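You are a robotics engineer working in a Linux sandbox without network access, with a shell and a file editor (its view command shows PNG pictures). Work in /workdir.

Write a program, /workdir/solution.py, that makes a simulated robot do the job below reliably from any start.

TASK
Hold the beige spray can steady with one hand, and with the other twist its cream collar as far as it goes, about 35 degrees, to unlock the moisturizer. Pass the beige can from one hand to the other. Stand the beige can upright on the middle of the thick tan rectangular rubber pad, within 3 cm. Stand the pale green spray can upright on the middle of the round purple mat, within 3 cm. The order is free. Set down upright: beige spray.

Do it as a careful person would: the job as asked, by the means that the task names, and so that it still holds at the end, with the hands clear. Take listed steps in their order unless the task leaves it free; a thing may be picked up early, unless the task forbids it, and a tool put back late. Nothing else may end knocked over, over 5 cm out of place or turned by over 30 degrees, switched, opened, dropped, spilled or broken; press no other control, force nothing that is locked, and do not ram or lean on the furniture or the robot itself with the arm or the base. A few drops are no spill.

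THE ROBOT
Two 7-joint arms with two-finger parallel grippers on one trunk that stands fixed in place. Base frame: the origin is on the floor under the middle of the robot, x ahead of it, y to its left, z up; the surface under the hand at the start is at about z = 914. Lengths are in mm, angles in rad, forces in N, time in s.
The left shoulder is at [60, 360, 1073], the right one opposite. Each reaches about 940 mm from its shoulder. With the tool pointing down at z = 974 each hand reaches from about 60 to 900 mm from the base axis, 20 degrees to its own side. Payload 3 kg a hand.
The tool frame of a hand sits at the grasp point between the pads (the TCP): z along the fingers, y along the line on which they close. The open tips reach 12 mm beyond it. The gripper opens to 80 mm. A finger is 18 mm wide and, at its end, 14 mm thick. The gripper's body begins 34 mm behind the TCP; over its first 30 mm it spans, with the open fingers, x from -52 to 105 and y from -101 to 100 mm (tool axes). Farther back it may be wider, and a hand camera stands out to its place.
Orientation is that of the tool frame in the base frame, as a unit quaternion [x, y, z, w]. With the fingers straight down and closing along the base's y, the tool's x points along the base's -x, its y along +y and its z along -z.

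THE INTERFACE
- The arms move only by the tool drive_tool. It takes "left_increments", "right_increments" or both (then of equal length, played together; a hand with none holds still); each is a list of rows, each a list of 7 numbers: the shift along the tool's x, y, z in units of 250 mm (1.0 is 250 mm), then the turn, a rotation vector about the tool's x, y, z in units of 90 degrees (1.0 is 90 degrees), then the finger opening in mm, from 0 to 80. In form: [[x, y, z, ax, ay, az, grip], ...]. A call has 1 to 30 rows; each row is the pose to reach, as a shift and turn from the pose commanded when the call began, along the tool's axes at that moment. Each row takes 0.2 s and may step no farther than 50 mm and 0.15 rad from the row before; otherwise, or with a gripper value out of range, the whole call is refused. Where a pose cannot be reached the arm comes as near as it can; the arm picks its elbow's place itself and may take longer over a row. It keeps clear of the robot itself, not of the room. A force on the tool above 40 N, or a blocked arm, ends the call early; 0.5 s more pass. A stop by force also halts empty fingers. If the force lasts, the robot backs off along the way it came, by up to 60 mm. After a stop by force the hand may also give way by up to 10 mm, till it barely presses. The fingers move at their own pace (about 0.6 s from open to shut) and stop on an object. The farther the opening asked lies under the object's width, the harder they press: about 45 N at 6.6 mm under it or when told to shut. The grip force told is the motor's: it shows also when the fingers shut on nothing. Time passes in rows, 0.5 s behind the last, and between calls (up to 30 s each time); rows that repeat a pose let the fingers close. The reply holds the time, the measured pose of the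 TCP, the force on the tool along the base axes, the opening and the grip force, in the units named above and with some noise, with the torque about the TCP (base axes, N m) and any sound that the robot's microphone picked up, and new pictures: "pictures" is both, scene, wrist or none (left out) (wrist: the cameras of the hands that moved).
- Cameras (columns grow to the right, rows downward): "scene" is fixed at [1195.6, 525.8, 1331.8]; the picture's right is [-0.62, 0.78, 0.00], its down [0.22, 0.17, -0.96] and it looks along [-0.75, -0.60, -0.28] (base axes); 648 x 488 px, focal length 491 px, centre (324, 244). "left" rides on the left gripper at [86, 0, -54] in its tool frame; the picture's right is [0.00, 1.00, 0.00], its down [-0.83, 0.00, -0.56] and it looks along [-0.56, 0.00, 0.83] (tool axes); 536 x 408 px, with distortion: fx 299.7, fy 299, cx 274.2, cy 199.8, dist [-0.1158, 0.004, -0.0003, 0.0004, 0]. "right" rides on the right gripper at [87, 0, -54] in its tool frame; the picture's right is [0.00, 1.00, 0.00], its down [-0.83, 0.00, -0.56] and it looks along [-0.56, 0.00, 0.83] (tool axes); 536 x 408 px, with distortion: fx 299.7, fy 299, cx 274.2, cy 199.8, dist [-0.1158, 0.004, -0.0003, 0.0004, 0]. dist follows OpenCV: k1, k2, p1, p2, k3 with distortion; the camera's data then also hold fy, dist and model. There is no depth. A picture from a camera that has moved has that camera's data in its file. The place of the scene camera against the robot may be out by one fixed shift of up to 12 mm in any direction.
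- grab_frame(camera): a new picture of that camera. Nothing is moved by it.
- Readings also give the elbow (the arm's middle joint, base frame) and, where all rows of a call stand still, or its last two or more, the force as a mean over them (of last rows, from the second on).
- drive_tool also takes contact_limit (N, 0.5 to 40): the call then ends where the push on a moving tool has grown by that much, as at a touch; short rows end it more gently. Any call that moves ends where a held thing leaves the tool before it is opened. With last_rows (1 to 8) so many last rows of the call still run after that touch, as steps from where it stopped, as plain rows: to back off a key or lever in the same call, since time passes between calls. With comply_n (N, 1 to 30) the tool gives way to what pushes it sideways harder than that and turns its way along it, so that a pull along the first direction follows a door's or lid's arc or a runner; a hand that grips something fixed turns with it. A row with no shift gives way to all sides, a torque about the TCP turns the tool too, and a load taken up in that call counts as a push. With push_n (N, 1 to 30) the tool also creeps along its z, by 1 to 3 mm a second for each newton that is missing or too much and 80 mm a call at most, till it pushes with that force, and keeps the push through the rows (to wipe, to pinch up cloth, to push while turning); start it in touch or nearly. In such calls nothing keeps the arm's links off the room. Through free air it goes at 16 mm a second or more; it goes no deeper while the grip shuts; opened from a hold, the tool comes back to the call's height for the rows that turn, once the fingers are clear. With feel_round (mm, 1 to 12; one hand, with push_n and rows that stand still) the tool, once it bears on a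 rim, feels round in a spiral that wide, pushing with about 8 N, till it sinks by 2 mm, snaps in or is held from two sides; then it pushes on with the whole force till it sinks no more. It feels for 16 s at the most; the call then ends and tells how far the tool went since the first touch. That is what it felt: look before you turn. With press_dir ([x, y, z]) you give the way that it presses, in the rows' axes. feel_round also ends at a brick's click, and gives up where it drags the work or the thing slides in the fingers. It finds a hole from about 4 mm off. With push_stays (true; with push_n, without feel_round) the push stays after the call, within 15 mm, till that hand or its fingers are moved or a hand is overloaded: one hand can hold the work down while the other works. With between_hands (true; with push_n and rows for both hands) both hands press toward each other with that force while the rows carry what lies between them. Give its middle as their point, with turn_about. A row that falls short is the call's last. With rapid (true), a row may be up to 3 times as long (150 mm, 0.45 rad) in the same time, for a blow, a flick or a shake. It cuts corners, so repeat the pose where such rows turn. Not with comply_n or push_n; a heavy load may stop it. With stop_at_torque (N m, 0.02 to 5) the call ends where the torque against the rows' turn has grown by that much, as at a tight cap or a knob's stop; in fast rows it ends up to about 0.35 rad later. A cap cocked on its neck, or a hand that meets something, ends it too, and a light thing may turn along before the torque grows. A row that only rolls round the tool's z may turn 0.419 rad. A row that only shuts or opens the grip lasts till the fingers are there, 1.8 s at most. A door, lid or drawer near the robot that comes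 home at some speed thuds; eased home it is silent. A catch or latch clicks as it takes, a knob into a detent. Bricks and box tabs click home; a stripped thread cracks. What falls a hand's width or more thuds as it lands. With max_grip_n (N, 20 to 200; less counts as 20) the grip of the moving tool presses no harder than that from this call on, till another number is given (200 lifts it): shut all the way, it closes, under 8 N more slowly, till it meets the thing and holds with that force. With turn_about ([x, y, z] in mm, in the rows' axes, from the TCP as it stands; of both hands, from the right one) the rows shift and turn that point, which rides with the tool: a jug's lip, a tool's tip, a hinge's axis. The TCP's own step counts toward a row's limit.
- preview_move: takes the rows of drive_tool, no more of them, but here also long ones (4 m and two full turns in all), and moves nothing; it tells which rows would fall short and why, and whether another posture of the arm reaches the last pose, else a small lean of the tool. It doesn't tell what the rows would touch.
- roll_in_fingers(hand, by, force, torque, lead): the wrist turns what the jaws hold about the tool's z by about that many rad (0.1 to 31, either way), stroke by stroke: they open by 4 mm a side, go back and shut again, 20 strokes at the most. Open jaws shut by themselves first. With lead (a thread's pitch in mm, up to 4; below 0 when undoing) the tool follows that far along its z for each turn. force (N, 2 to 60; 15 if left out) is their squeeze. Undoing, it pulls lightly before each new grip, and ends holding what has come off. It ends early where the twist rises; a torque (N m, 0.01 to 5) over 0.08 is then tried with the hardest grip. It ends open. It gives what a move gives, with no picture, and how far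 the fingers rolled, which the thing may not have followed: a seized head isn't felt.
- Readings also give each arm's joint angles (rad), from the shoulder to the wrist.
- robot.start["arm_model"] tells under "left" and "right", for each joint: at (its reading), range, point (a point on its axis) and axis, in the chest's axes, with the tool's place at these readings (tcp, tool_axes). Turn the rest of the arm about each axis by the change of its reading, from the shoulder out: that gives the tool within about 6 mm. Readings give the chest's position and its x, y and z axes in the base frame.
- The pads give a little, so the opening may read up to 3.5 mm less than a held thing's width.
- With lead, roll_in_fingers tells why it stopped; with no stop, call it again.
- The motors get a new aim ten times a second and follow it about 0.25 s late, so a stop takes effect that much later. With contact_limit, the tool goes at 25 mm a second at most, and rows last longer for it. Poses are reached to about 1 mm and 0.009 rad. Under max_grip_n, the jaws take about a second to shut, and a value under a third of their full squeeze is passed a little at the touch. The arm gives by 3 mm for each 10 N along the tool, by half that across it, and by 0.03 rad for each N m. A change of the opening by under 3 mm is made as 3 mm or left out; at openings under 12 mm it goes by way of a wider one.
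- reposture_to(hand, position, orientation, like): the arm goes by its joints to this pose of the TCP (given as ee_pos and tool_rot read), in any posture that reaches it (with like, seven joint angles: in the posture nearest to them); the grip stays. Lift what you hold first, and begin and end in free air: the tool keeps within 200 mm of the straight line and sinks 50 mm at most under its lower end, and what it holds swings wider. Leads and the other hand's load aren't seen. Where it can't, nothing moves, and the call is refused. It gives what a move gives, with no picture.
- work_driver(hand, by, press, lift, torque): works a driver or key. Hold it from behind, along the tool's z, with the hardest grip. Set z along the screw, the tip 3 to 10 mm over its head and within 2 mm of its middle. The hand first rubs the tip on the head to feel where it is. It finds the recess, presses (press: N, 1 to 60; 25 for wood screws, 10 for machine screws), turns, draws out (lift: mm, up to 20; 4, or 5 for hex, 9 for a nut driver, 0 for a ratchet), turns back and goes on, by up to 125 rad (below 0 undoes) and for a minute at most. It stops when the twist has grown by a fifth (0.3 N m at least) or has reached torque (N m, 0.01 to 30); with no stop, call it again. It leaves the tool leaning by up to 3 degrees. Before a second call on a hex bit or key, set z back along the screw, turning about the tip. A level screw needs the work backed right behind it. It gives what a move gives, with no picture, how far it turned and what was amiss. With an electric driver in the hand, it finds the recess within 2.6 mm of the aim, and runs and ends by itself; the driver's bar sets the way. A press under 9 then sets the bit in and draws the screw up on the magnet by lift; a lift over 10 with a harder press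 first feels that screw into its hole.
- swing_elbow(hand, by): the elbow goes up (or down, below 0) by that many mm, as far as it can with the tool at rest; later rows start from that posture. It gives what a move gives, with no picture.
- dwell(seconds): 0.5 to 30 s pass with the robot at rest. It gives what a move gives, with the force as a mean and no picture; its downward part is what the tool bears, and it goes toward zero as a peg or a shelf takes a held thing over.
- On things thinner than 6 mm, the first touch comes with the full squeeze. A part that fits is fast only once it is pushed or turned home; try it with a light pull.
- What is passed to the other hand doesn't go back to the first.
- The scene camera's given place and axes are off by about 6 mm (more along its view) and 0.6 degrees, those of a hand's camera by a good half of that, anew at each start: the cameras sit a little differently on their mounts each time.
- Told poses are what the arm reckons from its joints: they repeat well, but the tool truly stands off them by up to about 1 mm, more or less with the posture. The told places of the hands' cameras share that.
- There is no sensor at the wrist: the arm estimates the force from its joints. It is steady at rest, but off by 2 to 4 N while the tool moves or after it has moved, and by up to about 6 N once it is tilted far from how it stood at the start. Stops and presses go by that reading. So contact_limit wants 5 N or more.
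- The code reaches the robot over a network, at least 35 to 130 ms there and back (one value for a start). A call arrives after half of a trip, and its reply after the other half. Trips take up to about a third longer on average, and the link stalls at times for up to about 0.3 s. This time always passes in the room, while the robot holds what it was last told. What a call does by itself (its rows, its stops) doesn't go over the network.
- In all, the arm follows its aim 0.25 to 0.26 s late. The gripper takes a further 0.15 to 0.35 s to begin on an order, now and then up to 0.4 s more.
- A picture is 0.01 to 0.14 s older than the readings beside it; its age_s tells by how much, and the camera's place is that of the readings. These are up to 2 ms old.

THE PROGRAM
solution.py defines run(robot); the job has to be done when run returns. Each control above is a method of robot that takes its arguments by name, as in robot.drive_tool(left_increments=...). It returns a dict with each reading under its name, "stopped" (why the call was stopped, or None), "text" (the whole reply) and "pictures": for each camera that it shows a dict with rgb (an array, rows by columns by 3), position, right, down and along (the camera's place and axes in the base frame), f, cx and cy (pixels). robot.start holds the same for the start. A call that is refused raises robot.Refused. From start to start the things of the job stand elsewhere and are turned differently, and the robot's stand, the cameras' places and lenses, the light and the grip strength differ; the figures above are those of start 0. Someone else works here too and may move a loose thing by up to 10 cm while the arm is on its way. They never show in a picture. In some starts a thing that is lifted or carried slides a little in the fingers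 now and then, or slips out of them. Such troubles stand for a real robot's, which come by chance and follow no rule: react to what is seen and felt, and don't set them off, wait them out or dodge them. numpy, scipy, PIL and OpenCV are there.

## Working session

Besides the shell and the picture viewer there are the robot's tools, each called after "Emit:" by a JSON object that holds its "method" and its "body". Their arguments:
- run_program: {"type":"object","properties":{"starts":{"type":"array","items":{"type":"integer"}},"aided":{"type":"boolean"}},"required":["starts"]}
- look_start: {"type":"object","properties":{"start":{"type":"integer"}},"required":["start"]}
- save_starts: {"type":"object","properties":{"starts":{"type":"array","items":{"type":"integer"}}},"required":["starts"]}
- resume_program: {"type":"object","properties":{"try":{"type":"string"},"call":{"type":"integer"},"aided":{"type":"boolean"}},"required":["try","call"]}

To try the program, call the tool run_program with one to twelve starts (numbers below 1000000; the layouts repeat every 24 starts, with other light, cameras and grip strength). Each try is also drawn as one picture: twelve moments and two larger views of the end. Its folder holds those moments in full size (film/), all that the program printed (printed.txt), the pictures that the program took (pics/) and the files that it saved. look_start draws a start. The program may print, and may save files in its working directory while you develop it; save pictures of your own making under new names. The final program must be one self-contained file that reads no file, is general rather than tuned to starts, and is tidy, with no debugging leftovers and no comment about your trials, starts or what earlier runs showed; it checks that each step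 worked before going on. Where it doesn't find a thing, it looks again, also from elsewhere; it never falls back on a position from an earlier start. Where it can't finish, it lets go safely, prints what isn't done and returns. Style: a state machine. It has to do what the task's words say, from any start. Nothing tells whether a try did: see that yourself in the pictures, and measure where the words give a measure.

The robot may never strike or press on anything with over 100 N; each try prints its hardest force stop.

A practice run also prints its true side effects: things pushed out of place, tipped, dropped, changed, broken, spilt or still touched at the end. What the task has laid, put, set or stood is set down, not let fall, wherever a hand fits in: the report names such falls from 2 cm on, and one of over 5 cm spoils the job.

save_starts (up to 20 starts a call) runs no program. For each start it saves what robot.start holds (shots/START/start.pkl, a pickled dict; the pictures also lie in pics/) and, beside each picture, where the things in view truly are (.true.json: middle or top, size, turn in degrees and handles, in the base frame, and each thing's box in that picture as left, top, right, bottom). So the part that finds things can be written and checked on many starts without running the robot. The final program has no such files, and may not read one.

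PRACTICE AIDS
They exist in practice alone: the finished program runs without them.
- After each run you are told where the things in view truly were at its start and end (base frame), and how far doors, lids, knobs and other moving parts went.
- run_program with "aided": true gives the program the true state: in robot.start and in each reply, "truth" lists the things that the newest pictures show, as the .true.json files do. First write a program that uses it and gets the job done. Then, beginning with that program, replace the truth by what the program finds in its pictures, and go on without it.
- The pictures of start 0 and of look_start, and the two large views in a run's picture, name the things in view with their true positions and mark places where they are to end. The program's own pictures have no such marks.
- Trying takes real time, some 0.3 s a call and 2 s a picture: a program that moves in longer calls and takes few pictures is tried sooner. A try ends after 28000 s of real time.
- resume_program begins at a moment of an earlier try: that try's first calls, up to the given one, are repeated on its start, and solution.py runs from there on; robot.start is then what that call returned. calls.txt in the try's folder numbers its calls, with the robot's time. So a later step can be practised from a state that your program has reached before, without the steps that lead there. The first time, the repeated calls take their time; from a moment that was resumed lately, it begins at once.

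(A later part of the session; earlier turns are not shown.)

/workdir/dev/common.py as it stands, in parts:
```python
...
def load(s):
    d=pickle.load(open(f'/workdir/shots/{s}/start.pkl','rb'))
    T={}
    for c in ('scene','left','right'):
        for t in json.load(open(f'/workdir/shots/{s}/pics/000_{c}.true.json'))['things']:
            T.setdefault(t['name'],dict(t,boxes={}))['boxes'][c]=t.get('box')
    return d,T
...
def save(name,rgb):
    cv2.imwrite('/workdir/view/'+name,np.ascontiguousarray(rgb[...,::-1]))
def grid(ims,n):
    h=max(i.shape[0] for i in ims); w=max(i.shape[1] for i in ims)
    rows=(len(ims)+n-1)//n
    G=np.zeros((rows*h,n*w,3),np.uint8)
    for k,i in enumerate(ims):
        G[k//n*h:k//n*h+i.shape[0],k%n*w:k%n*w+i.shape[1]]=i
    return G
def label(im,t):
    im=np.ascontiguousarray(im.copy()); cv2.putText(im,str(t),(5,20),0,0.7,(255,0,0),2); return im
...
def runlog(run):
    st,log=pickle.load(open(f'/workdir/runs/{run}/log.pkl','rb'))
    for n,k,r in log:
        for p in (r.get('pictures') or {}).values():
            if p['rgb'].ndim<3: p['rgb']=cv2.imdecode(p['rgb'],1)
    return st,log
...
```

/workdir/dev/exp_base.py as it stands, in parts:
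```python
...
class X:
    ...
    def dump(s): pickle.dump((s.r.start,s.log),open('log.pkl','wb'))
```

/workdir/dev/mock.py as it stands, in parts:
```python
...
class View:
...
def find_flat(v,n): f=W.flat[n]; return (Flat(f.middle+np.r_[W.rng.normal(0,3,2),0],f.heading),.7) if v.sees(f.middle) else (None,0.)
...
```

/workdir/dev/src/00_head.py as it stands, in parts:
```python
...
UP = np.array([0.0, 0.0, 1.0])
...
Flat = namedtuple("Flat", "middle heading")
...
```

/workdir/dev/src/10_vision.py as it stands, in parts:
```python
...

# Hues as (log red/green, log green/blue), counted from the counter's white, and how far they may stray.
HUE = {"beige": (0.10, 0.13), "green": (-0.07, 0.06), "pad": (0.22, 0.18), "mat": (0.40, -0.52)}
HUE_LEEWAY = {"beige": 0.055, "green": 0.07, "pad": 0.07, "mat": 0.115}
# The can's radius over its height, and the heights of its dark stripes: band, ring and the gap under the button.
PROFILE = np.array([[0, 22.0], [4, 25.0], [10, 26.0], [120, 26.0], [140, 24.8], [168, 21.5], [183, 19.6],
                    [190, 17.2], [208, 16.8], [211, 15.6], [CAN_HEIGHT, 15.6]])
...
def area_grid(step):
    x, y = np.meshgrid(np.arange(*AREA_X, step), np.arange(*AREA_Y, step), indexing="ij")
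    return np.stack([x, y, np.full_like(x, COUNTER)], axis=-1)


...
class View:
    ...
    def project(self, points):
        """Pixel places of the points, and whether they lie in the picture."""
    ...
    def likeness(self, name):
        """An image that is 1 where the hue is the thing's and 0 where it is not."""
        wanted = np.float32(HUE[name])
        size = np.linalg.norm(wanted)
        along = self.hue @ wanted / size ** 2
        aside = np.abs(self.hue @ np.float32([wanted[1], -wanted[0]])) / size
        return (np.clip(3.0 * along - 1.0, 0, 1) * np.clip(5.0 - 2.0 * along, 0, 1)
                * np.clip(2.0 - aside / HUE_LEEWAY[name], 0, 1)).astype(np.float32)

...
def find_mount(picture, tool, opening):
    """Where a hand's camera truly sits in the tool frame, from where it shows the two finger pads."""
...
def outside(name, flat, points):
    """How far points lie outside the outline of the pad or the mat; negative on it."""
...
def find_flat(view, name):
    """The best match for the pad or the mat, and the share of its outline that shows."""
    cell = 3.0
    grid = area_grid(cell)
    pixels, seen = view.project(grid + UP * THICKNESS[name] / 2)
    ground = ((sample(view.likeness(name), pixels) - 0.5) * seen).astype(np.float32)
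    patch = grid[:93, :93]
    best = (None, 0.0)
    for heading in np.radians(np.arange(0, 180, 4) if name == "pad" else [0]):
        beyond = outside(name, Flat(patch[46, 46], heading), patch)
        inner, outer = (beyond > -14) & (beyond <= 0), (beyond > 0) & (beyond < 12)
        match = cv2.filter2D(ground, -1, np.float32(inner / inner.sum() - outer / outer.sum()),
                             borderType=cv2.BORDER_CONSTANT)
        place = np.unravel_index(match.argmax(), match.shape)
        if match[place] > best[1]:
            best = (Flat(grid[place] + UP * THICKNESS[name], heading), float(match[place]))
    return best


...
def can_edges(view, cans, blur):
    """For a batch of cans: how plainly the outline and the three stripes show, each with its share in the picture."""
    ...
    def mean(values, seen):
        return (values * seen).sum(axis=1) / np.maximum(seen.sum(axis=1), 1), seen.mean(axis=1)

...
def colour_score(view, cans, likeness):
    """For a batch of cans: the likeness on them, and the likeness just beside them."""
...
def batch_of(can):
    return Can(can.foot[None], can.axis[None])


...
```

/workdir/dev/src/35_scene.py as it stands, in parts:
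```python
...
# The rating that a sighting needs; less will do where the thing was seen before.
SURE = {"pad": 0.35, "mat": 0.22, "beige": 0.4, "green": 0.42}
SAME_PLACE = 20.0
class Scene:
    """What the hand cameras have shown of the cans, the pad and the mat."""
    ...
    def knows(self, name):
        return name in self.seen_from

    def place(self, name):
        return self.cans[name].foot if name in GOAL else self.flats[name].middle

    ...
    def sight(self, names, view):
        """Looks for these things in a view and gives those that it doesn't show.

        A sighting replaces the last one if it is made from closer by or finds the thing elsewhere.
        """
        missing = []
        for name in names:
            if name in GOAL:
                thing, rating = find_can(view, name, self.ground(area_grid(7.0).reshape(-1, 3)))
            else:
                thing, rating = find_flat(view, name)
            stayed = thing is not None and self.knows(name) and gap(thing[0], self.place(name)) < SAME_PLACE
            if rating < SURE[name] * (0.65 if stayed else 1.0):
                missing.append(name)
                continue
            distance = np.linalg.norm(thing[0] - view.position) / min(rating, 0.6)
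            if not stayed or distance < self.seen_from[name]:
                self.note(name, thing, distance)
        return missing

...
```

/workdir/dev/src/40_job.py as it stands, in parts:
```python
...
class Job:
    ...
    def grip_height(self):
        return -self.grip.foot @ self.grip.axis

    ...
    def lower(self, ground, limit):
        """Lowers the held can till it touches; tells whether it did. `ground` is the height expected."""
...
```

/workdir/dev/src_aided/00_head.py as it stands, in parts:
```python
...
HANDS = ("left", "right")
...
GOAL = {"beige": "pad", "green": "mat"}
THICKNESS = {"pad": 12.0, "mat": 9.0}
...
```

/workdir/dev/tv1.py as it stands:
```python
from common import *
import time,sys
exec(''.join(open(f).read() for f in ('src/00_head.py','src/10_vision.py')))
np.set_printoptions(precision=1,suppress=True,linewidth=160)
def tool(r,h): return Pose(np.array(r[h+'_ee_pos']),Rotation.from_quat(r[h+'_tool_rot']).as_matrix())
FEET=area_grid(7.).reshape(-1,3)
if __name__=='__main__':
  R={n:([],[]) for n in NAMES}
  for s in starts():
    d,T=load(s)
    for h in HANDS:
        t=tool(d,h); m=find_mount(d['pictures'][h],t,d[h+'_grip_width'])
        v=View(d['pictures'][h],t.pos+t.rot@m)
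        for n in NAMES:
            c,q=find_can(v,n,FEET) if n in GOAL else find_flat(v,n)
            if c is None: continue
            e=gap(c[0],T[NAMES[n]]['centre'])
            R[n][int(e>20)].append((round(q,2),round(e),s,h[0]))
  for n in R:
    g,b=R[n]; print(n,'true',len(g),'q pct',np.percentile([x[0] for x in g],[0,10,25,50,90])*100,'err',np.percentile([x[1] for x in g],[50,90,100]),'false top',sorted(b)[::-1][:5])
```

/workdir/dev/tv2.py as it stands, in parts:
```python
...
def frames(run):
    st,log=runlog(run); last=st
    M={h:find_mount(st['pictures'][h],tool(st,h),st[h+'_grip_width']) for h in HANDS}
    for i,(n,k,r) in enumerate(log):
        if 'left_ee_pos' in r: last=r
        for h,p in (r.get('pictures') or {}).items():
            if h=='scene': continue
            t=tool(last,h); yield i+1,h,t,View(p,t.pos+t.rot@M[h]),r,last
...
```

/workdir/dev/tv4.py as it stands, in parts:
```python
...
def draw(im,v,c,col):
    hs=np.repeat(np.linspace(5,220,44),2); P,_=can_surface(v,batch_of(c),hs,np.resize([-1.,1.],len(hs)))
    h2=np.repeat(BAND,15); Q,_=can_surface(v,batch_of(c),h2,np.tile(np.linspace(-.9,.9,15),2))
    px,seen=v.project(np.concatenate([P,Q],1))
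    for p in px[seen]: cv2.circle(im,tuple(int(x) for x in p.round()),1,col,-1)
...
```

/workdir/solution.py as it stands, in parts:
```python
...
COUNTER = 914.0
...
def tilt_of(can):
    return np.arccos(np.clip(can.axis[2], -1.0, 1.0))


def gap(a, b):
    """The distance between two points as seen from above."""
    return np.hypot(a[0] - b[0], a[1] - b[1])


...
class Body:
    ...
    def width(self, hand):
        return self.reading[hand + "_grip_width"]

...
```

```bash
cd /workdir/dev; cat > devwrap.py <<'E'


import pickle as _pickle, io as _io, contextlib as _ctx
_run=run
_TRUTH={}
_N={'beige':'moisturizer spray','green':'aloe moisturizer spray','pad':'silicone swatch pad','mat':'silicone trivet'}
_LOG=[]
class _Tap:
    def __init__(s,r): s._r=r; s.start=r.start; s.Refused=r.Refused; s._take(r.start)
    def _take(s,r):
        for t in r.get('truth') or []: _TRUTH[t['name']]=t
    def __getattr__(s,n):
        f=getattr(s._r,n)
        def g(**k):
            r=f(**k); _LOG.append((n,k,r)); s._take(r)
            if r.get('heard') or r.get('stopped'): print('   [call %d]'%len(_LOG),r.get('t'),r.get('heard'),str(r.get('stopped'))[:70])
            return r
        return g
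def _wrap(f,n):
    def g(s):
        HOOK(s,n)
        k=len(_LOG)+1; r=f(s); b=s.body
        line='%s>%s c%d t%.0f %s/%s w%.1f,%.1f'%(n,r.name,k,b.reading['t'],s.name,s.hand,b.width('left'),b.width('right'))
        if s.grip is not None:
            line+=' h%.1f tilt%.1f z%.0f'%(s.grip_height(),np.degrees(tilt_of(s.can)),s.can.foot[2]-COUNTER)
            if n=='CARRY' and s.grip_height()-getattr(s,'_h',0)>4>-getattr(s,'_h',-9) : print('Note slid to %.0f'%s.grip_height(),s.name,s.hand,'c%d'%k)
            s._h=s.grip_height()
        else: s._h=-9
        if n in('SURVEY','APPROACH','CLOSE_IN','AIM','RELEASE'):
            for m in THINGS:
                if not s.scene.knows(m): line+=' %s ?'%m
                elif _N[m] in _TRUTH: line+=' %s %.0f'%(m,gap(s.scene.place(m),_TRUTH[_N[m]]['centre']))
                else: line+=' %s %s'%(m,s.scene.place(m)[:2].round())
        if n=='TWIST': line+=' twisted %.1f %s'%(np.degrees(s.twisted),s.unlocked)
        print(line); return r
    return g
def HOOK(s,n): pass
for _s in State:
    if _s.name!='END': setattr(Job,_s.name.lower(),_wrap(getattr(Job,_s.name.lower()),_s.name))
_sight=Scene.sight
def _ff(f):
    def g(v,name,*a):
        r=f(v,name,*a); print('     see c%d'%len(_LOG),name,'%.2f'%r[1],None if r[0] is None else r[0][0].round()); return r
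    return g
find_can=_ff(find_can); find_flat=_ff(find_flat)
def run(robot):
    np.set_printoptions(precision=2,suppress=True,linewidth=170)
    t=_Tap(robot); b=_io.StringIO()
    try:
        with _ctx.redirect_stdout(b): _run(t)
    finally:
        for n,k,r in _LOG:
            for p in (r.get('pictures') or {}).values(): p['rgb']=cv2.imencode('.png',p['rgb'])[1]
        _pickle.dump((robot.start,_LOG),open('log.pkl','wb')); open('trace.txt','w').write(b.getvalue())
        for l in b.getvalue().split('\n'):
            if l.startswith(('Trouble','Not done','Done','Note')): print(l[:170])
E
cat > build.sh <<'E'
cd /workdir/dev; cat src/*.py "$@" > ../solution.py; python -m py_compile ../solution.py && wc -l ../solution.py
E
sh build.sh devwrap.py; df -h /workdir | tail -1; du -sh ../runs
```

```text
1166 ../solution.py
/dev/vda        252G  2.0G   80G   3% /
485M	../runs
```

Emit:
{"method": "run_program", "body": {"starts": [4,5,9,12], "aided": true}}

```text
start 4: the program ran to its end; ended at 159 s after 109 calls; force stops 0; side effects: none; picture: runs/006_start4/film.png
truly, at the start (base frame, mm): moisturizer spray middle [410.0, -206.0, 1009.0], turned -166.0 degrees; spray collar middle [410.0, -206.0, 1111.0], turned to 0.0 degrees (shut 0.0, open 35.0); silicone swatch pad middle [523.0, -54.0, 920.0], turned -129.0 degrees; aloe moisturizer spray middle [612.0, 189.0, 1009.0], turned -89.0 degrees; silicone trivet middle [768.0, 221.0, 918.0], turned 99.0 degrees; spray button middle [410.0, -206.0, 1126.0], slid to -0.0 (shut 0.0, open 4.0); aloe spray button middle [612.0, 189.0, 1126.0], slid to -0.0 (shut 0.0, open 4.0); aloe spray collar middle [612.0, 189.0, 1111.0], turned to 0.0 degrees (shut 0.0, open 35.0)
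truly, at the end (base frame, mm): moisturizer spray middle [522.0, -55.0, 1021.0], turned 165.0 degrees; spray collar middle [522.0, -55.0, 1123.0], turned to 35.0 degrees (shut 0.0, open 35.0); silicone swatch pad middle [523.0, -54.0, 920.0], turned -129.0 degrees; aloe moisturizer spray middle [769.0, 219.0, 1018.0], turned -68.0 degrees; silicone trivet middle [768.0, 221.0, 918.0], turned 99.0 degrees; spray button middle [522.0, -55.0, 1138.0], slid to -0.0 (shut 0.0, open 4.0); aloe spray button middle [769.0, 219.0, 1135.0], slid to -0.0 (shut 0.0, open 4.0); aloe spray collar middle [769.0, 219.0, 1120.0], turned to 0.0 degrees (shut 0.0, open 35.0)
truly, parts that move: spray collar turns from 0 (shut) to 35 (open) degrees: 0 at the start, 0 to 35 on the way, 35 at the end; spray button slides from 0 (shut) to 4 (open) mm: -0 at the start, -0 to -0 on the way, -0 at the end; aloe spray button slides from 0 (shut) to 4 (open) mm: -0 at the start, -0 to -0 on the way, -0 at the end; aloe spray collar turns from 0 (shut) to 35 (open) degrees: 0 at the start, 0 to 0 on the way, 0 at the end; dishwasher start button slides from 0 (shut) to 2 (open) mm: -0 at the start, -0 to -0 on the way, -0 at the end; peninsula drawer slides from 0 (shut) to 390 (open) mm: 0 at the start, 0 to 0 on the way, 0 at the end
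Done: beige can 0 mm from the middle of the pad, green can 2 mm from the middle of the mat

start 5: the program ran to its end; ended at 173 s after 118 calls; force stops 0; side effects: none; picture: runs/006_start5/film.png
truly, at the start (base frame, mm): moisturizer spray middle [342.0, -196.0, 1009.0], turned 53.0 degrees; spray collar middle [342.0, -196.0, 1111.0], turned to 0.0 degrees (shut 0.0, open 35.0); silicone swatch pad middle [525.0, 7.0, 920.0], turned -168.0 degrees; aloe moisturizer spray middle [717.0, 208.0, 1009.0], turned 159.0 degrees; silicone trivet middle [839.0, 276.0, 918.0], turned -140.0 degrees; spray button middle [342.0, -196.0, 1126.0], slid to -0.0 (shut 0.0, open 4.0); aloe spray button middle [717.0, 208.0, 1126.0], slid to -0.0 (shut 0.0, open 4.0); aloe spray collar middle [717.0, 208.0, 1111.0], turned to 0.0 degrees (shut 0.0, open 35.0)
truly, at the end (base frame, mm): moisturizer spray middle [525.0, 7.0, 1021.0], turned 17.0 degrees; spray collar middle [525.0, 7.0, 1123.0], turned to 35.0 degrees (shut 0.0, open 35.0); silicone swatch pad middle [525.0, 7.0, 920.0], turned -168.0 degrees; aloe moisturizer spray middle [840.0, 274.0, 1018.0], turned 162.0 degrees; silicone trivet middle [839.0, 276.0, 918.0], turned -140.0 degrees; spray button middle [525.0, 7.0, 1138.0], slid to -0.0 (shut 0.0, open 4.0)
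truly, parts that move: spray collar turns from 0 (shut) to 35 (open) degrees: 0 at the start, 0 to 35 on the way, 35 at the end; spray button slides from 0 (shut) to 4 (open) mm: -0 at the start, -0 to -0 on the way, -0 at the end; aloe spray button slides from 0 (shut) to 4 (open) mm: -0 at the start, -0 to -0 on the way, -0 at the end; aloe spray collar turns from 0 (shut) to 35 (open) degrees: 0 at the start, 0 to 0 on the way, 0 at the end; peninsula drawer slides from 0 (shut) to 390 (open) mm: 0 at the start, 0 to 0 on the way, 0 at the end
Note slid to 104 green left c21
Done: beige can 2 mm from the middle of the pad, green can 3 mm from the middle of the mat

start 9: the program ran to its end; ended at 191 s after 139 calls; force stops 0; side effects: none; picture: runs/006_start9/film.png
truly, at the start (base frame, mm): moisturizer spray middle [445.0, -272.0, 1009.0], turned 77.0 degrees; spray collar middle [445.0, -272.0, 1111.0], turned to 0.0 degrees (shut 0.0, open 35.0); silicone swatch pad middle [499.0, -53.0, 920.0], turned 27.0 degrees; aloe moisturizer spray middle [731.0, 85.0, 1009.0], turned 71.0 degrees; silicone trivet middle [628.0, 178.0, 918.0], turned -114.0 degrees; spray button middle [445.0, -272.0, 1126.0], slid to -0.0 (shut 0.0, open 4.0)
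truly, at the end (base frame, mm): moisturizer spray middle [495.0, -48.0, 1021.0], turned 51.0 degrees; spray collar middle [495.0, -48.0, 1123.0], turned to 35.0 degrees (shut 0.0, open 35.0); silicone swatch pad middle [499.0, -53.0, 920.0], turned 27.0 degrees; aloe moisturizer spray middle [624.0, 183.0, 1018.0], turned 60.0 degrees; silicone trivet middle [628.0, 178.0, 918.0], turned -114.0 degrees; aloe spray button middle [624.0, 183.0, 1135.0], slid to -0.0 (shut 0.0, open 4.0); aloe spray collar middle [624.0, 183.0, 1120.0], turned to 0.0 degrees (shut 0.0, open 35.0); spray button middle [495.0, -48.0, 1137.0], slid to -0.0 (shut 0.0, open 4.0)
truly, parts that move: spray collar turns from 0 (shut) to 35 (open) degrees: 0 at the start, 0 to 35 on the way, 35 at the end; spray button slides from 0 (shut) to 4 (open) mm: -0 at the start, -0 to -0 on the way, -0 at the end; aloe spray button slides from 0 (shut) to 4 (open) mm: -0 at the start, -0 to -0 on the way, -0 at the end; aloe spray collar turns from 0 (shut) to 35 (open) degrees: 0 at the start, 0 to 0 on the way, 0 at the end; peninsula drawer slides from 0 (shut) to 390 (open) mm: 0 at the start, 0 to 0 on the way, 0 at the end
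Note slid to 117 beige right c61
Done: beige can 0 mm from the middle of the pad, green can 7 mm from the middle of the mat

start 12: the program ran to its end; ended at 179 s after 134 calls; force stops 0; side effects: none; picture: runs/006_start12/film.png
truly, at the start (base frame, mm): moisturizer spray middle [332.0, 56.0, 1009.0], turned 3.0 degrees; spray collar middle [332.0, 56.0, 1111.0], turned to 0.0 degrees (shut 0.0, open 35.0); silicone swatch pad middle [593.0, 194.0, 920.0], turned -102.0 degrees; aloe moisturizer spray middle [786.0, 107.0, 1009.0], turned 62.0 degrees; silicone trivet middle [907.0, 392.0, 918.0], turned -102.0 degrees; spray button middle [332.0, 56.0, 1126.0], slid to -0.0 (shut 0.0, open 4.0); aloe spray button middle [786.0, 107.0, 1126.0], slid to -0.0 (shut 0.0, open 4.0); aloe spray collar middle [786.0, 107.0, 1111.0], turned to 0.0 degrees (shut 0.0, open 35.0)
truly, at the end (base frame, mm): moisturizer spray middle [591.0, 188.0, 1021.0], turned -43.0 degrees; spray collar middle [591.0, 188.0, 1123.0], turned to 35.0 degrees (shut 0.0, open 35.0); silicone swatch pad middle [593.0, 194.0, 920.0], turned -103.0 degrees; aloe moisturizer spray middle [905.0, 389.0, 1018.0], turned 80.0 degrees; silicone trivet middle [907.0, 392.0, 918.0], turned -102.0 degrees; spray button middle [591.0, 188.0, 1138.0], slid to -0.0 (shut 0.0, open 4.0)
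truly, parts that move: spray collar turns from 0 (shut) to 35 (open) degrees: 0 at the start, 0 to 35 on the way, 35 at the end; spray button slides from 0 (shut) to 4 (open) mm: -0 at the start, -0 to -0 on the way, -0 at the end; aloe spray button slides from 0 (shut) to 4 (open) mm: -0 at the start, -0 to -0 on the way, -0 at the end; aloe spray collar turns from 0 (shut) to 35 (open) degrees: 0 at the start, 0 to 0 on the way, 0 at the end
Note slid to 127 green left c18
Done: beige can 6 mm from the middle of the pad, green can 4 mm from the middle of the mat
```

```bash
cd /workdir/runs; grep -v "^CARRY>CARRY" 006_start9/trace.txt | cut -c1-150; echo; grep -E "CARRY|TAKE|SET" 006_start12/trace.txt | cut -c1-100 | head -24
```

```text
     see c1 pad 0.88 [495. -53. 926.]
     see c1 mat 0.84 [624. 178. 923.]
     see c1 beige 0.61 [ 443. -269.  914.]
     see c1 green 0.56 [726.  85. 915.]
     see c2 pad 0.89 [498. -56. 926.]
     see c2 mat 0.86 [627. 175. 923.]
     see c2 beige 0.37 [ 445. -273.  914.]
     see c2 green 0.61 [730.  79. 915.]
SURVEY>CHOOSE c1 t0 green/left w79.9,79.9 pad 4 mat 4 beige 3 green 5
CHOOSE>APPROACH c3 t0 green/left w79.9,79.9
     see c4 pad 0.87 [498. -56. 926.]
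     see c4 mat 0.83 [630. 175. 923.]
     see c4 beige 0.14 [459. -64. 926.]
     see c4 green 0.54 [732.  81. 915.]
APPROACH>CLOSE_IN c3 t15 green/left w79.9,79.9 pad 3 mat 4 beige 3 green 5
     see c6 mat 0.55 [627. 175. 923.]
CLOSE_IN>CLOSE_IN c6 t16 green/left w79.9,79.9 pad 3 mat 3 beige 3 green 3
     see c8 mat 0.19 [657. 190. 923.]
CLOSE_IN>CLOSE_IN c8 t18 green/left w79.9,79.9 pad 3 mat 3 beige 3 green 2
CLOSE_IN>CLOSE_IN c10 t20 green/left w79.9,79.9 pad 3 mat 3 beige 3 green 1
CLOSE_IN>GRASP c12 t20 green/left w79.9,79.9 pad 3 mat 3 beige 3 green 0
GRASP>CARRY c13 t22 green/left w51.2,79.9 h100.2 tilt0.0 z0
CARRY>AIM c28 t35 green/left w51.2,79.9 h99.5 tilt1.5 z42
     see c29 mat 0.67 [630. 175. 923.]
AIM>SET_DOWN c29 t35 green/left w51.2,79.9 h99.5 tilt1.5 z42 pad 3 mat 3 beige 3 green 1
   [call 31] 39.5 None stopped in row 14 (left hand): the force on the tool changed by as muc
SET_DOWN>RELEASE c30 t40 green/left w51.2,79.9 h104.1 tilt1.6 z11
     see c36 mat 0.69 [627. 175. 923.]
RELEASE>CHOOSE c33 t44 green/left w79.9,79.9 pad 3 mat 3 beige 3 green 1
CHOOSE>APPROACH c37 t44 beige/right w79.9,79.9
     see c39 pad 0.86 [498. -50. 926.]
     see c39 mat 0.67 [627. 181. 923.]
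     see c39 beige 0.57 [ 443. -266.  914.]
     see c39 green 0.63 [622. 186. 924.]
APPROACH>CLOSE_IN c37 t60 beige/right w79.9,79.9 pad 3 mat 3 beige 3 green 1
     see c41 pad 0.73 [498. -56. 926.]
CLOSE_IN>CLOSE_IN c41 t62 beige/right w79.9,79.9 pad 3 mat 3 beige 1 green 1
     see c43 pad 0.75 [501. -56. 926.]
CLOSE_IN>CLOSE_IN c43 t64 beige/right w79.9,79.9 pad 4 mat 3 beige 1 green 1
CLOSE_IN>CLOSE_IN c45 t65 beige/right w79.9,79.9 pad 4 mat 3 beige 1 green 1
CLOSE_IN>GRASP c47 t65 beige/right w79.9,79.9 pad 4 mat 3 beige 1 green 1
GRASP>CARRY c48 t67 beige/right w79.9,51.2 h112.3 tilt0.0 z0
Note slid to 117 beige right c61
CARRY>TAKE_COLLAR c69 t86 beige/right w79.9,51.2 h118.4 tilt0.1 z44
TAKE_COLLAR>CARRY c70 t89 beige/right w79.9,51.2 h122.7 tilt1.1 z39
CARRY>AIM c72 t89 beige/right w79.9,51.2 h122.7 tilt1.1 z39
     see c74 pad 0.77 [495. -50. 926.]
AIM>SET_DOWN c73 t94 beige/right w79.9,51.2 h122.7 tilt1.1 z39 pad 4 mat 3 beige 3 green 1
   [call 76] 99.3 None stopped in row 19 (right hand): the force on the tool changed by as mu
SET_DOWN>RELEASE c75 t99 beige/right w79.9,51.2 h122.5 tilt0.6 z11
     see c81 pad 0.76 [498. -53. 926.]
RELEASE>CHOOSE c78 t105 beige/right w79.9,79.9 pad 1 mat 3 beige 2 green 1
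CHOOSE>APPROACH c82 t105 beige/right w79.9,79.9
     see c82 pad 0.78 [498. -53. 926.]
     see c82 mat 0.66 [627. 181. 923.]
     see c82 beige 0.51 [499. -53. 926.]
     see c82 green 0.65 [622. 186. 924.]
APPROACH>CLOSE_IN c82 t108 beige/right w79.9,79.9 pad 1 mat 3 beige 2 green 1
     see c84 pad 0.76 [495. -53. 926.]
CLOSE_IN>CLOSE_IN c84 t110 beige/right w79.9,79.9 pad 1 mat 3 beige 2 green 1
     see c86 pad 0.65 [495. -50. 926.]
CLOSE_IN>CLOSE_IN c86 t112 beige/right w79.9,79.9 pad 5 mat 3 beige 1 green 1
CLOSE_IN>CLOSE_IN c88 t114 beige/right w79.9,79.9 pad 5 mat 3 beige 1 green 1
CLOSE_IN>GRASP c90 t114 beige/right w79.9,79.9 pad 5 mat 3 beige 0 green 1
GRASP>CARRY c91 t116 beige/right w79.9,51.4 h112.0 tilt0.0 z12
CARRY>TAKE_COLLAR c96 t120 beige/right w79.9,51.4 h111.2 tilt0.3 z42
TAKE_COLLAR>TWIST c97 t128 beige/right w32.3,51.4 h112.6 tilt0.9 z41
   [call 105] 137.3 click stopped in row 13 (left hand): the torque grew by the amount asked; th
TWIST>CARRY c102 t141 beige/right w79.9,51.4 h112.6 tilt0.9 z41 twisted 37.6 True
CARRY>TAKE_OVER c112 t145 beige/right w79.9,51.4 h112.6 tilt0.1 z43
TAKE_OVER>HAND_OVER c113 t158 beige/right w51.4,51.4 h113.7 tilt0.0 z41
HAND_OVER>CARRY c119 t168 beige/left w51.4,79.9 h71.7 tilt0.9 z44
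CARRY>AIM c124 t168 beige/left w51.4,79.9 h74.9 tilt0.6 z40
     see c126 pad 0.65 [498. -59. 926.]
AIM>SET_DOWN c126 t168 beige/left w51.4,79.9 h74.9 tilt0.6 z40 pad 5 mat 3 beige 1 green 1
   [call 129] 176.1 None stopped in row 22 (left hand): the force on the tool changed by as muc
SET_DOWN>RELEASE c127 t176 beige/left w51.4,79.9 h74.9 tilt0.5 z10
     see c135 pad 0.73 [498. -56. 926.]
RELEASE>CHOOSE c132 t182 beige/left w79.9,79.9 pad 5 mat 3 beige 2 green 1
CHOOSE>SURVEY c136 t182 beige/left w79.9,79.9
     see c138 pad 0.79 [495. -50. 926.]
     see c138 mat 0.64 [627. 181. 923.]
     see c138 beige 0.30 [513.  19. 926.]
     see c138 green 0.54 [622. 185. 923.]
     see c139 pad 0.80 [498. -59. 926.]
     see c139 mat 0.64 [627. 172. 923.]
     see c139 beige 0.59 [495. -51. 927.]
     see c139 green 0.68 [624. 177. 924.]
SURVEY>CHOOSE c136 t190 beige/left w79.9,79.9 pad 5 mat 3 beige 2 green 1
CHOOSE>END c140 t190 beige/left w79.9,79.9
Done: beige can 0 mm from the middle of the pad, green can 7 mm from the middle of the mat

GRASP>CARRY c15 t24 green/left w51.4,80.0 h99.3 tilt0.0 z0
CARRY>CARRY c16 t27 green/left w51.2,80.0 h98.1 tilt1.3 z1
CARRY>CARRY c18 t29 green/left w51.2,80.0 h127.1 tilt2.2 z15
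CARRY>CARRY c20 t31 green/left w51.2,80.0 h127.1 tilt2.2 z43
CARRY>CARRY c22 t33 green/left w51.2,80.0 h127.1 tilt2.3 z43
CARRY>CARRY c24 t35 green/left w51.2,80.0 h127.1 tilt1.9 z42
CARRY>CARRY c26 t36 green/left w51.2,80.0 h127.1 tilt1.8 z43
CARRY>CARRY c28 t38 green/left w51.2,80.0 h127.1 tilt1.9 z42
CARRY>CARRY c30 t40 green/left w51.2,80.0 h127.1 tilt1.6 z43
CARRY>CARRY c32 t42 green/left w51.2,80.0 h127.1 tilt1.2 z42
CARRY>CARRY c34 t44 green/left w51.2,80.0 h127.1 tilt1.2 z43
CARRY>CARRY c36 t46 green/left w51.2,80.0 h126.8 tilt2.2 z43
CARRY>CARRY c38 t47 green/left w51.2,80.0 h127.1 tilt0.7 z43
CARRY>CARRY c40 t49 green/left w51.2,80.0 h127.3 tilt0.7 z43
CARRY>CARRY c42 t51 green/left w51.2,80.0 h127.3 tilt0.5 z43
CARRY>CARRY c44 t53 green/left w51.2,80.0 h127.3 tilt0.2 z43
CARRY>AIM c46 t53 green/left w51.2,80.0 h127.3 tilt0.3 z43
AIM>SET_DOWN c47 t53 green/left w51.2,80.0 h127.3 tilt0.3 z43 pad 4 mat 4 beige 4 green 1
SET_DOWN>RELEASE c48 t59 green/left w51.2,80.0 h127.3 tilt0.2 z9
GRASP>CARRY c65 t85 beige/right w80.0,51.4 h112.1 tilt0.0 z0
CARRY>CARRY c66 t87 beige/right w80.0,51.4 h110.6 tilt1.2 z2
CARRY>CARRY c68 t89 beige/right w80.0,51.4 h111.5 tilt0.3 z43
CARRY>CARRY c70 t91 beige/right w80.0,51.4 h110.4 tilt1.1 z43
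CARRY>CARRY c72 t93 beige/right w80.0,51.4 h110.4 tilt1.0 z44
```

View /workdir/runs/006_start9/film.png

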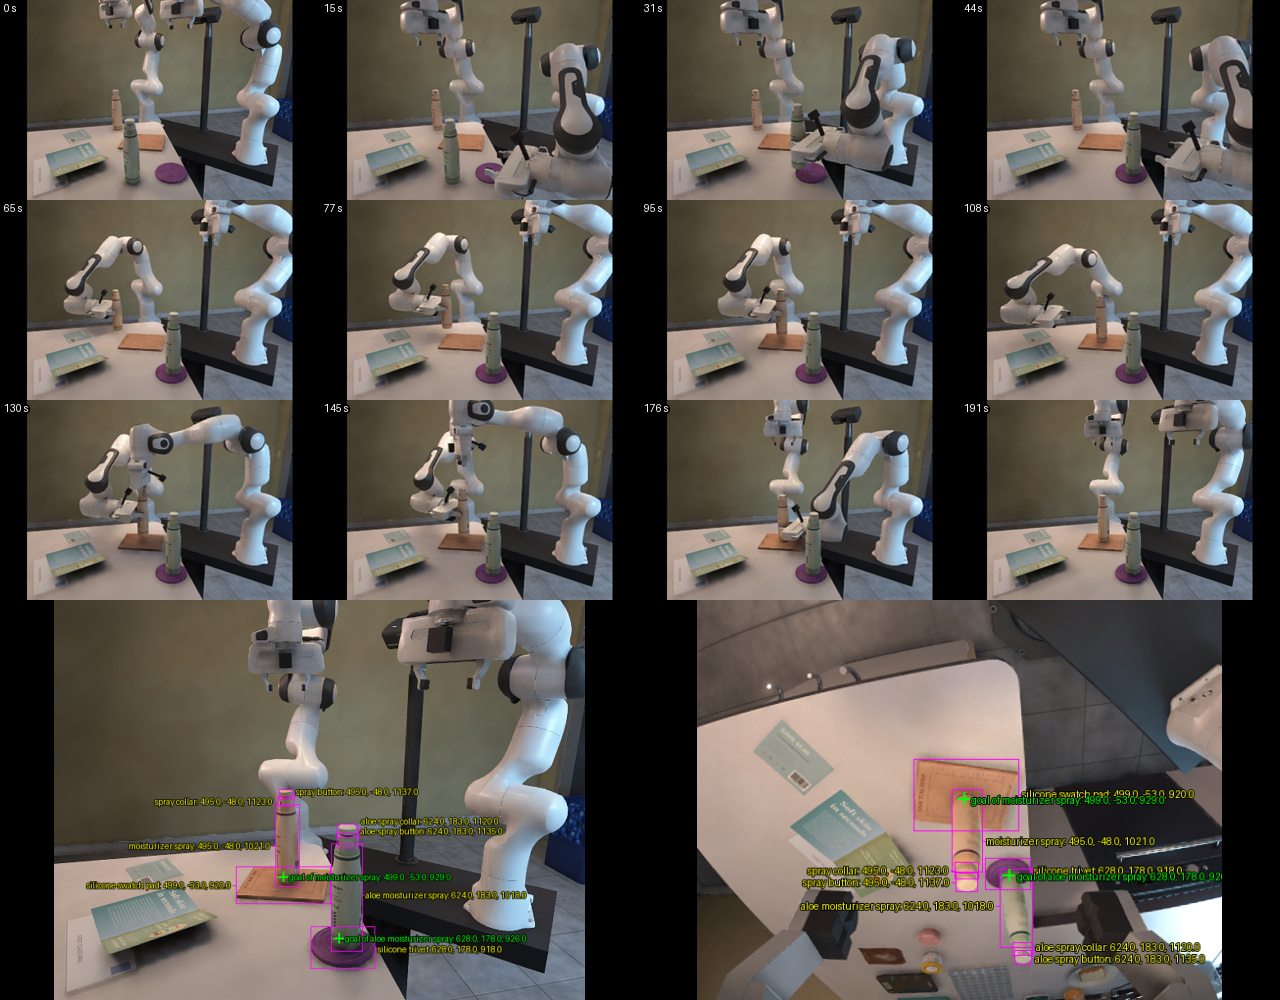

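```bash
cd /workdir/dev; cat > tv6.py <<'E'
from tv2 import *
import pickle
out=[]
for run in sys.argv[2:]:
    TT={}; st,log=runlog(run)
    for t in st['truth']: TT[t['name']]=t
    lastpose={}
    for i,h,t,v,r,last in frames(run):
        for x in r['truth']: TT[x['name']]=x
        if min(last['left_grip_width'],last['right_grip_width'])<70 and t.pos[2]<1250: continue
        if not all(n in TT for n in NAMES.values()): continue
        feet=FEET.copy()
        for n in THICKNESS:
            c=np.array(TT[NAMES[n]]['centre']); feet[np.hypot(*(feet-c)[:,:2].T)<(58 if n=='mat' else 85),2]=COUNTER+THICKNESS[n]
        for n in NAMES:
            if n in GOAL and (TT[NAMES[n]]['centre'][2]>1025 or t.pos[2]<1250): continue
            c,q=find_can(v,n,feet) if n in GOAL else find_flat(v,n)
            if c is not None: out.append((n,run,i,round(q,2),round(gap(c[0],TT[NAMES[n]]['centre'])),t.pos[2]>1250,TT[NAMES[n]]['centre'][2]>1013))
pickle.dump(out,open(sys.argv[1],'wb'))
E
cat > tv6s.py <<'E'
import pickle,numpy as np
o=pickle.load(open('/tmp/a.pkl','rb'))+pickle.load(open('/tmp/b.pkl','rb'))
for n in ('pad','mat','beige','green'):
  for high in (True,False):
   for on in (False,True):
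    a=[x for x in o if x[0]==n and x[5]==high and x[6]==on]
    if not a: continue
    g=[x for x in a if x[4]<=12]; b=[x for x in a if x[4]>12]
    print(n,'high' if high else 'low','on flat' if on else '','good',len(g),np.percentile([x[3] for x in g],[0,10,50]).round(2),'bad',len(b),[(x[3],x[4],x[1][2:].replace('_start','/'),x[2]) for x in sorted(b,key=lambda x:-x[3])[:6]])
E
export OMP_NUM_THREADS=1; python tv6.py /tmp/a.pkl 006_start{4,5,9,12} 005_start{4,6,7} & python tv6.py /tmp/b.pkl 005_start{8,10,11,12,13,14,15}; wait; python tv6s.py
```

```text
pad high  good 90 [0.54 0.68 0.8 ] bad 0 []
pad low  good 61 [0.19 0.32 0.57] bad 64 [(0.5, 16, '6/9', 36), (0.47, 13, '5/10', 24), (0.44, 58, '6/9', 88), (0.44, 40, '5/4', 18), (0.44, 16, '5/8', 2), (0.44, 17, '5/11', 26)]
mat high  good 84 [0.23 0.4  0.64] bad 6 [(0.23, 16, '6/5', 106), (0.22, 16, '6/5', 108), (0.21, 16, '6/5', 105), (0.08, 765, '6/9', 125), (0.08, 674, '6/9', 126), (0.08, 672, '6/9', 128)]
mat low  good 53 [0.11 0.21 0.55] bad 72 [(0.29, 14, '5/7', 2), (0.19, 31, '6/9', 8), (0.16, 16, '5/10', 2), (0.13, 21, '5/13', 4), (0.1, 606, '6/4', 46), (0.1, 53, '5/7', 65)]
beige high  good 27 [0.26 0.29 0.52] bad 17 [(0.28, 22, '6/12', 1), (0.24, 64, '5/11', 20), (0.23, 241, '6/5', 9), (0.23, 283, '5/6', 20), (0.22, 134, '6/4', 4), (0.22, 295, '6/5', 1)]
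beige high on flat good 29 [0.37 0.45 0.57] bad 4 [(0.36, 62, '6/5', 117), (0.36, 25, '5/14', 68), (0.34, 38, '5/6', 67), (0.3, 69, '6/9', 138)]
green high  good 15 [0.54 0.56 0.64] bad 0 []
green high on flat good 58 [0.26 0.53 0.66] bad 11 [(0.34, 186, '5/10', 68), (0.34, 234, '5/12', 68), (0.32, 251, '5/6', 68), (0.32, 280, '5/8', 68), (0.32, 254, '5/12', 69), (0.3, 706, '5/12', 20)]
```

```bash
cd /workdir/dev; python - <<'E'
s=open('src/10_vision.py').read()
s=s.replace('''# Hues as (log red/green, log green/blue), counted from the counter's white, and how far they may stray.''','''# Hues as (log red/green, log green/blue), counted from the counter's white; how far they may stray
# to the side; and at how many times their strength they are taken for something else.''')
s=s.replace('''"mat": 0.115}
''','''"mat": 0.115}
HUE_LIMIT = {"beige": 1.75, "green": 2.5, "pad": 2.5, "mat": 2.5}
''')
s=s.replace('np.clip(5.0 - 2.0 * along, 0, 1)','np.clip(2.5 * (HUE_LIMIT[name] - along), 0, 1)')
s=s.replace('''    """The best match for the pad or the mat, and the share of its outline that shows."""''','''    """The best match for the pad or the mat, with a rating from 0 to 1 that is low if the picture cuts it off."""''')
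s=s.replace('''    best = (None, 0.0)
    for heading in np.radians''','''    flat, rating = None, 0.0
    for heading in np.radians''')
s=s.replace('''        if match[place] > best[1]:
            best = (Flat(grid[place] + UP * THICKNESS[name], heading), float(match[place]))
    return best
''','''        if match[place] > rating:
            flat, rating = Flat(grid[place] + UP * THICKNESS[name], heading), float(match[place])
    return flat, rating and rating * seen[np.abs(outside(name, flat, grid)) < cell].mean() ** 2
''')
open('src/10_vision.py','w').write(s)
s=open('src/35_scene.py').read()
s=s.replace('/ min(rating, 0.6)','/ rating ** 2').replace('"mat": 0.22','"mat": 0.2')
s=s.replace('if it is made from closer by or finds','if it is closer and plainer, or finds')
open('src/35_scene.py','w').write(s)
E
export OMP_NUM_THREADS=1; python tv6.py /tmp/a.pkl 006_start{4,5,9,12} 005_start{4,6,7} & python tv6.py /tmp/b.pkl 005_start{8,10,11,12,13,14,15}; wait; python tv6s.py; python tv1.py
```

```text
pad high  good 90 [0.2  0.65 0.8 ] bad 0 []
pad low  good 61 [0.01 0.07 0.42] bad 64 [(np.float64(0.5), 16, '6/9', 36), (np.float64(0.44), 17, '5/11', 26), (np.float64(0.43), 26, '5/4', 2), (np.float64(0.42), 26, '6/4', 6), (np.float64(0.42), 26, '6/4', 8), (np.float64(0.39), 28, '5/4', 4)]
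mat high  good 84 [0.2  0.32 0.64] bad 6 [(np.float64(0.23), 16, '6/5', 106), (np.float64(0.22), 16, '6/5', 108), (np.float64(0.21), 16, '6/5', 105), (np.float64(0.0), 765, '6/9', 125), (np.float64(0.0), 674, '6/9', 126), (np.float64(0.0), 672, '6/9', 128)]
mat low  good 53 [0.01 0.02 0.55] bad 72 [(np.float64(0.1), 606, '6/4', 46), (np.float64(0.06), 14, '5/7', 2), (np.float64(0.03), 31, '6/9', 8), (np.float64(0.01), 16, '5/10', 2), (np.float64(0.01), 21, '5/13', 4), (np.float64(0.0), 728, '6/4', 42)]
beige high  good 28 [0.26 0.29 0.5 ] bad 13 [(0.4, 455, '6/9', 4), (0.39, 526, '6/9', 29), (0.24, 749, '6/12', 2), (0.24, 64, '5/11', 20), (0.22, 243, '6/5', 9), (0.21, 283, '5/6', 20)]
beige high on flat good 33 [0.4  0.47 0.52] bad 0 []
green high  good 15 [0.54 0.56 0.64] bad 0 []
green high on flat good 59 [0.26 0.51 0.65] bad 11 [(0.34, 186, '5/10', 68), (0.34, 234, '5/12', 68), (0.32, 251, '5/6', 68), (0.32, 280, '5/8', 68), (0.32, 254, '5/12', 69), (0.3, 706, '5/12', 20)]
beige true 64 q pct [22.  30.9 39.5 51.5 68. ] err [ 2.  5. 11.] false top [(0.47, 332, 2, 'r'), (0.4, 331, 26, 'r'), (0.29, 28, 0, 'r'), (0.27, 25, 27, 'r'), (0.26, 856, 26, 'l')]
green true 68 q pct [41. 52. 56. 61. 66.] err [ 3.  6. 12.] false top [(0.35, 180, 11, 'r'), (0.31, 79, 13, 'r'), (0.26, 183, 35, 'r'), (0.22, 318, 15, 'r'), (0.2, 301, 20, 'r')]
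pad true 79 q pct [ 5.  22.4 64.  85.  89. ] err [3. 5. 6.] false top [(np.float64(0.05), 58, 17, 'r')]
mat true 77 q pct [ 3.  40.6 58.  83.  87. ] err [ 4.  8. 16.] false top [(np.float64(0.0), 931, 3, 'r'), (np.float64(0.0), 695, 30, 'r'), (np.float64(0.0), 53, 17, 'r')]
```

```bash
cd /workdir/dev; cat > tv7.py <<'E'
from tv4 import *
ims=[]
def show(v,n,tag):
    im=v.picture['rgb'].copy()
    if n in GOAL:
        c,q=find_can(v,n,FEET); draw(im,v,c,(0,0,255)); print(tag,c.foot,can_edges(v,batch_of(c),1.)[...,0].ravel()*10,np.ravel(colour_score(v,batch_of(c),v.likeness(n)))*10)
    else:
        c,q=find_flat(v,n); g=area_grid(2.)+UP*12; px,seen=v.project(g[np.abs(outside(n,c,g))<1])
        for p in px[seen]: cv2.circle(im,tuple(int(x) for x in p.round()),0,(0,0,255),-1)
    ims.append(label(im,f'{tag} {n} {q:.2f}'))
for a in sys.argv[1:]:
    run,k,n=a.split(':')
    if k in HANDS:
        d,T=load(int(run)); t=tool(d,k); show(View(d['pictures'][k],t.pos+t.rot@find_mount(d['pictures'][k],t,80)),n,run)
    else:
        for i,h,t,v,r,last in frames(run):
            if i==int(k): show(v,n,run[2:]+' '+k)
save('sheet.png',grid(ims,3))
E
python tv7.py 2:right:beige 006_start9:4:beige 005_start10:68:green 11:right:green 005_start4:2:pad 006_start9:36:pad
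```

```text
2 [542.5 111.9 915.2] [ 4.9  9.6  6.2 10.   1.4 10.   2.1  8.9] [3.6 0. ]
6_start9 4 [732.3  80.7 915.3] [ 4.1 10.   5.5 10.   1.5 10.   0.7 10. ] [2.8 0. ]
5_start10 68 [828.  338.6 914.7] [ 5.   6.5  5.3  2.8  0.8 10.   0.   0. ] [7.1 0. ]
11 [740.1 -65.2 914.1] [ 2.2 10.   3.5 10.   0.  10.   1.5 10. ] [7.3 4.1]
```

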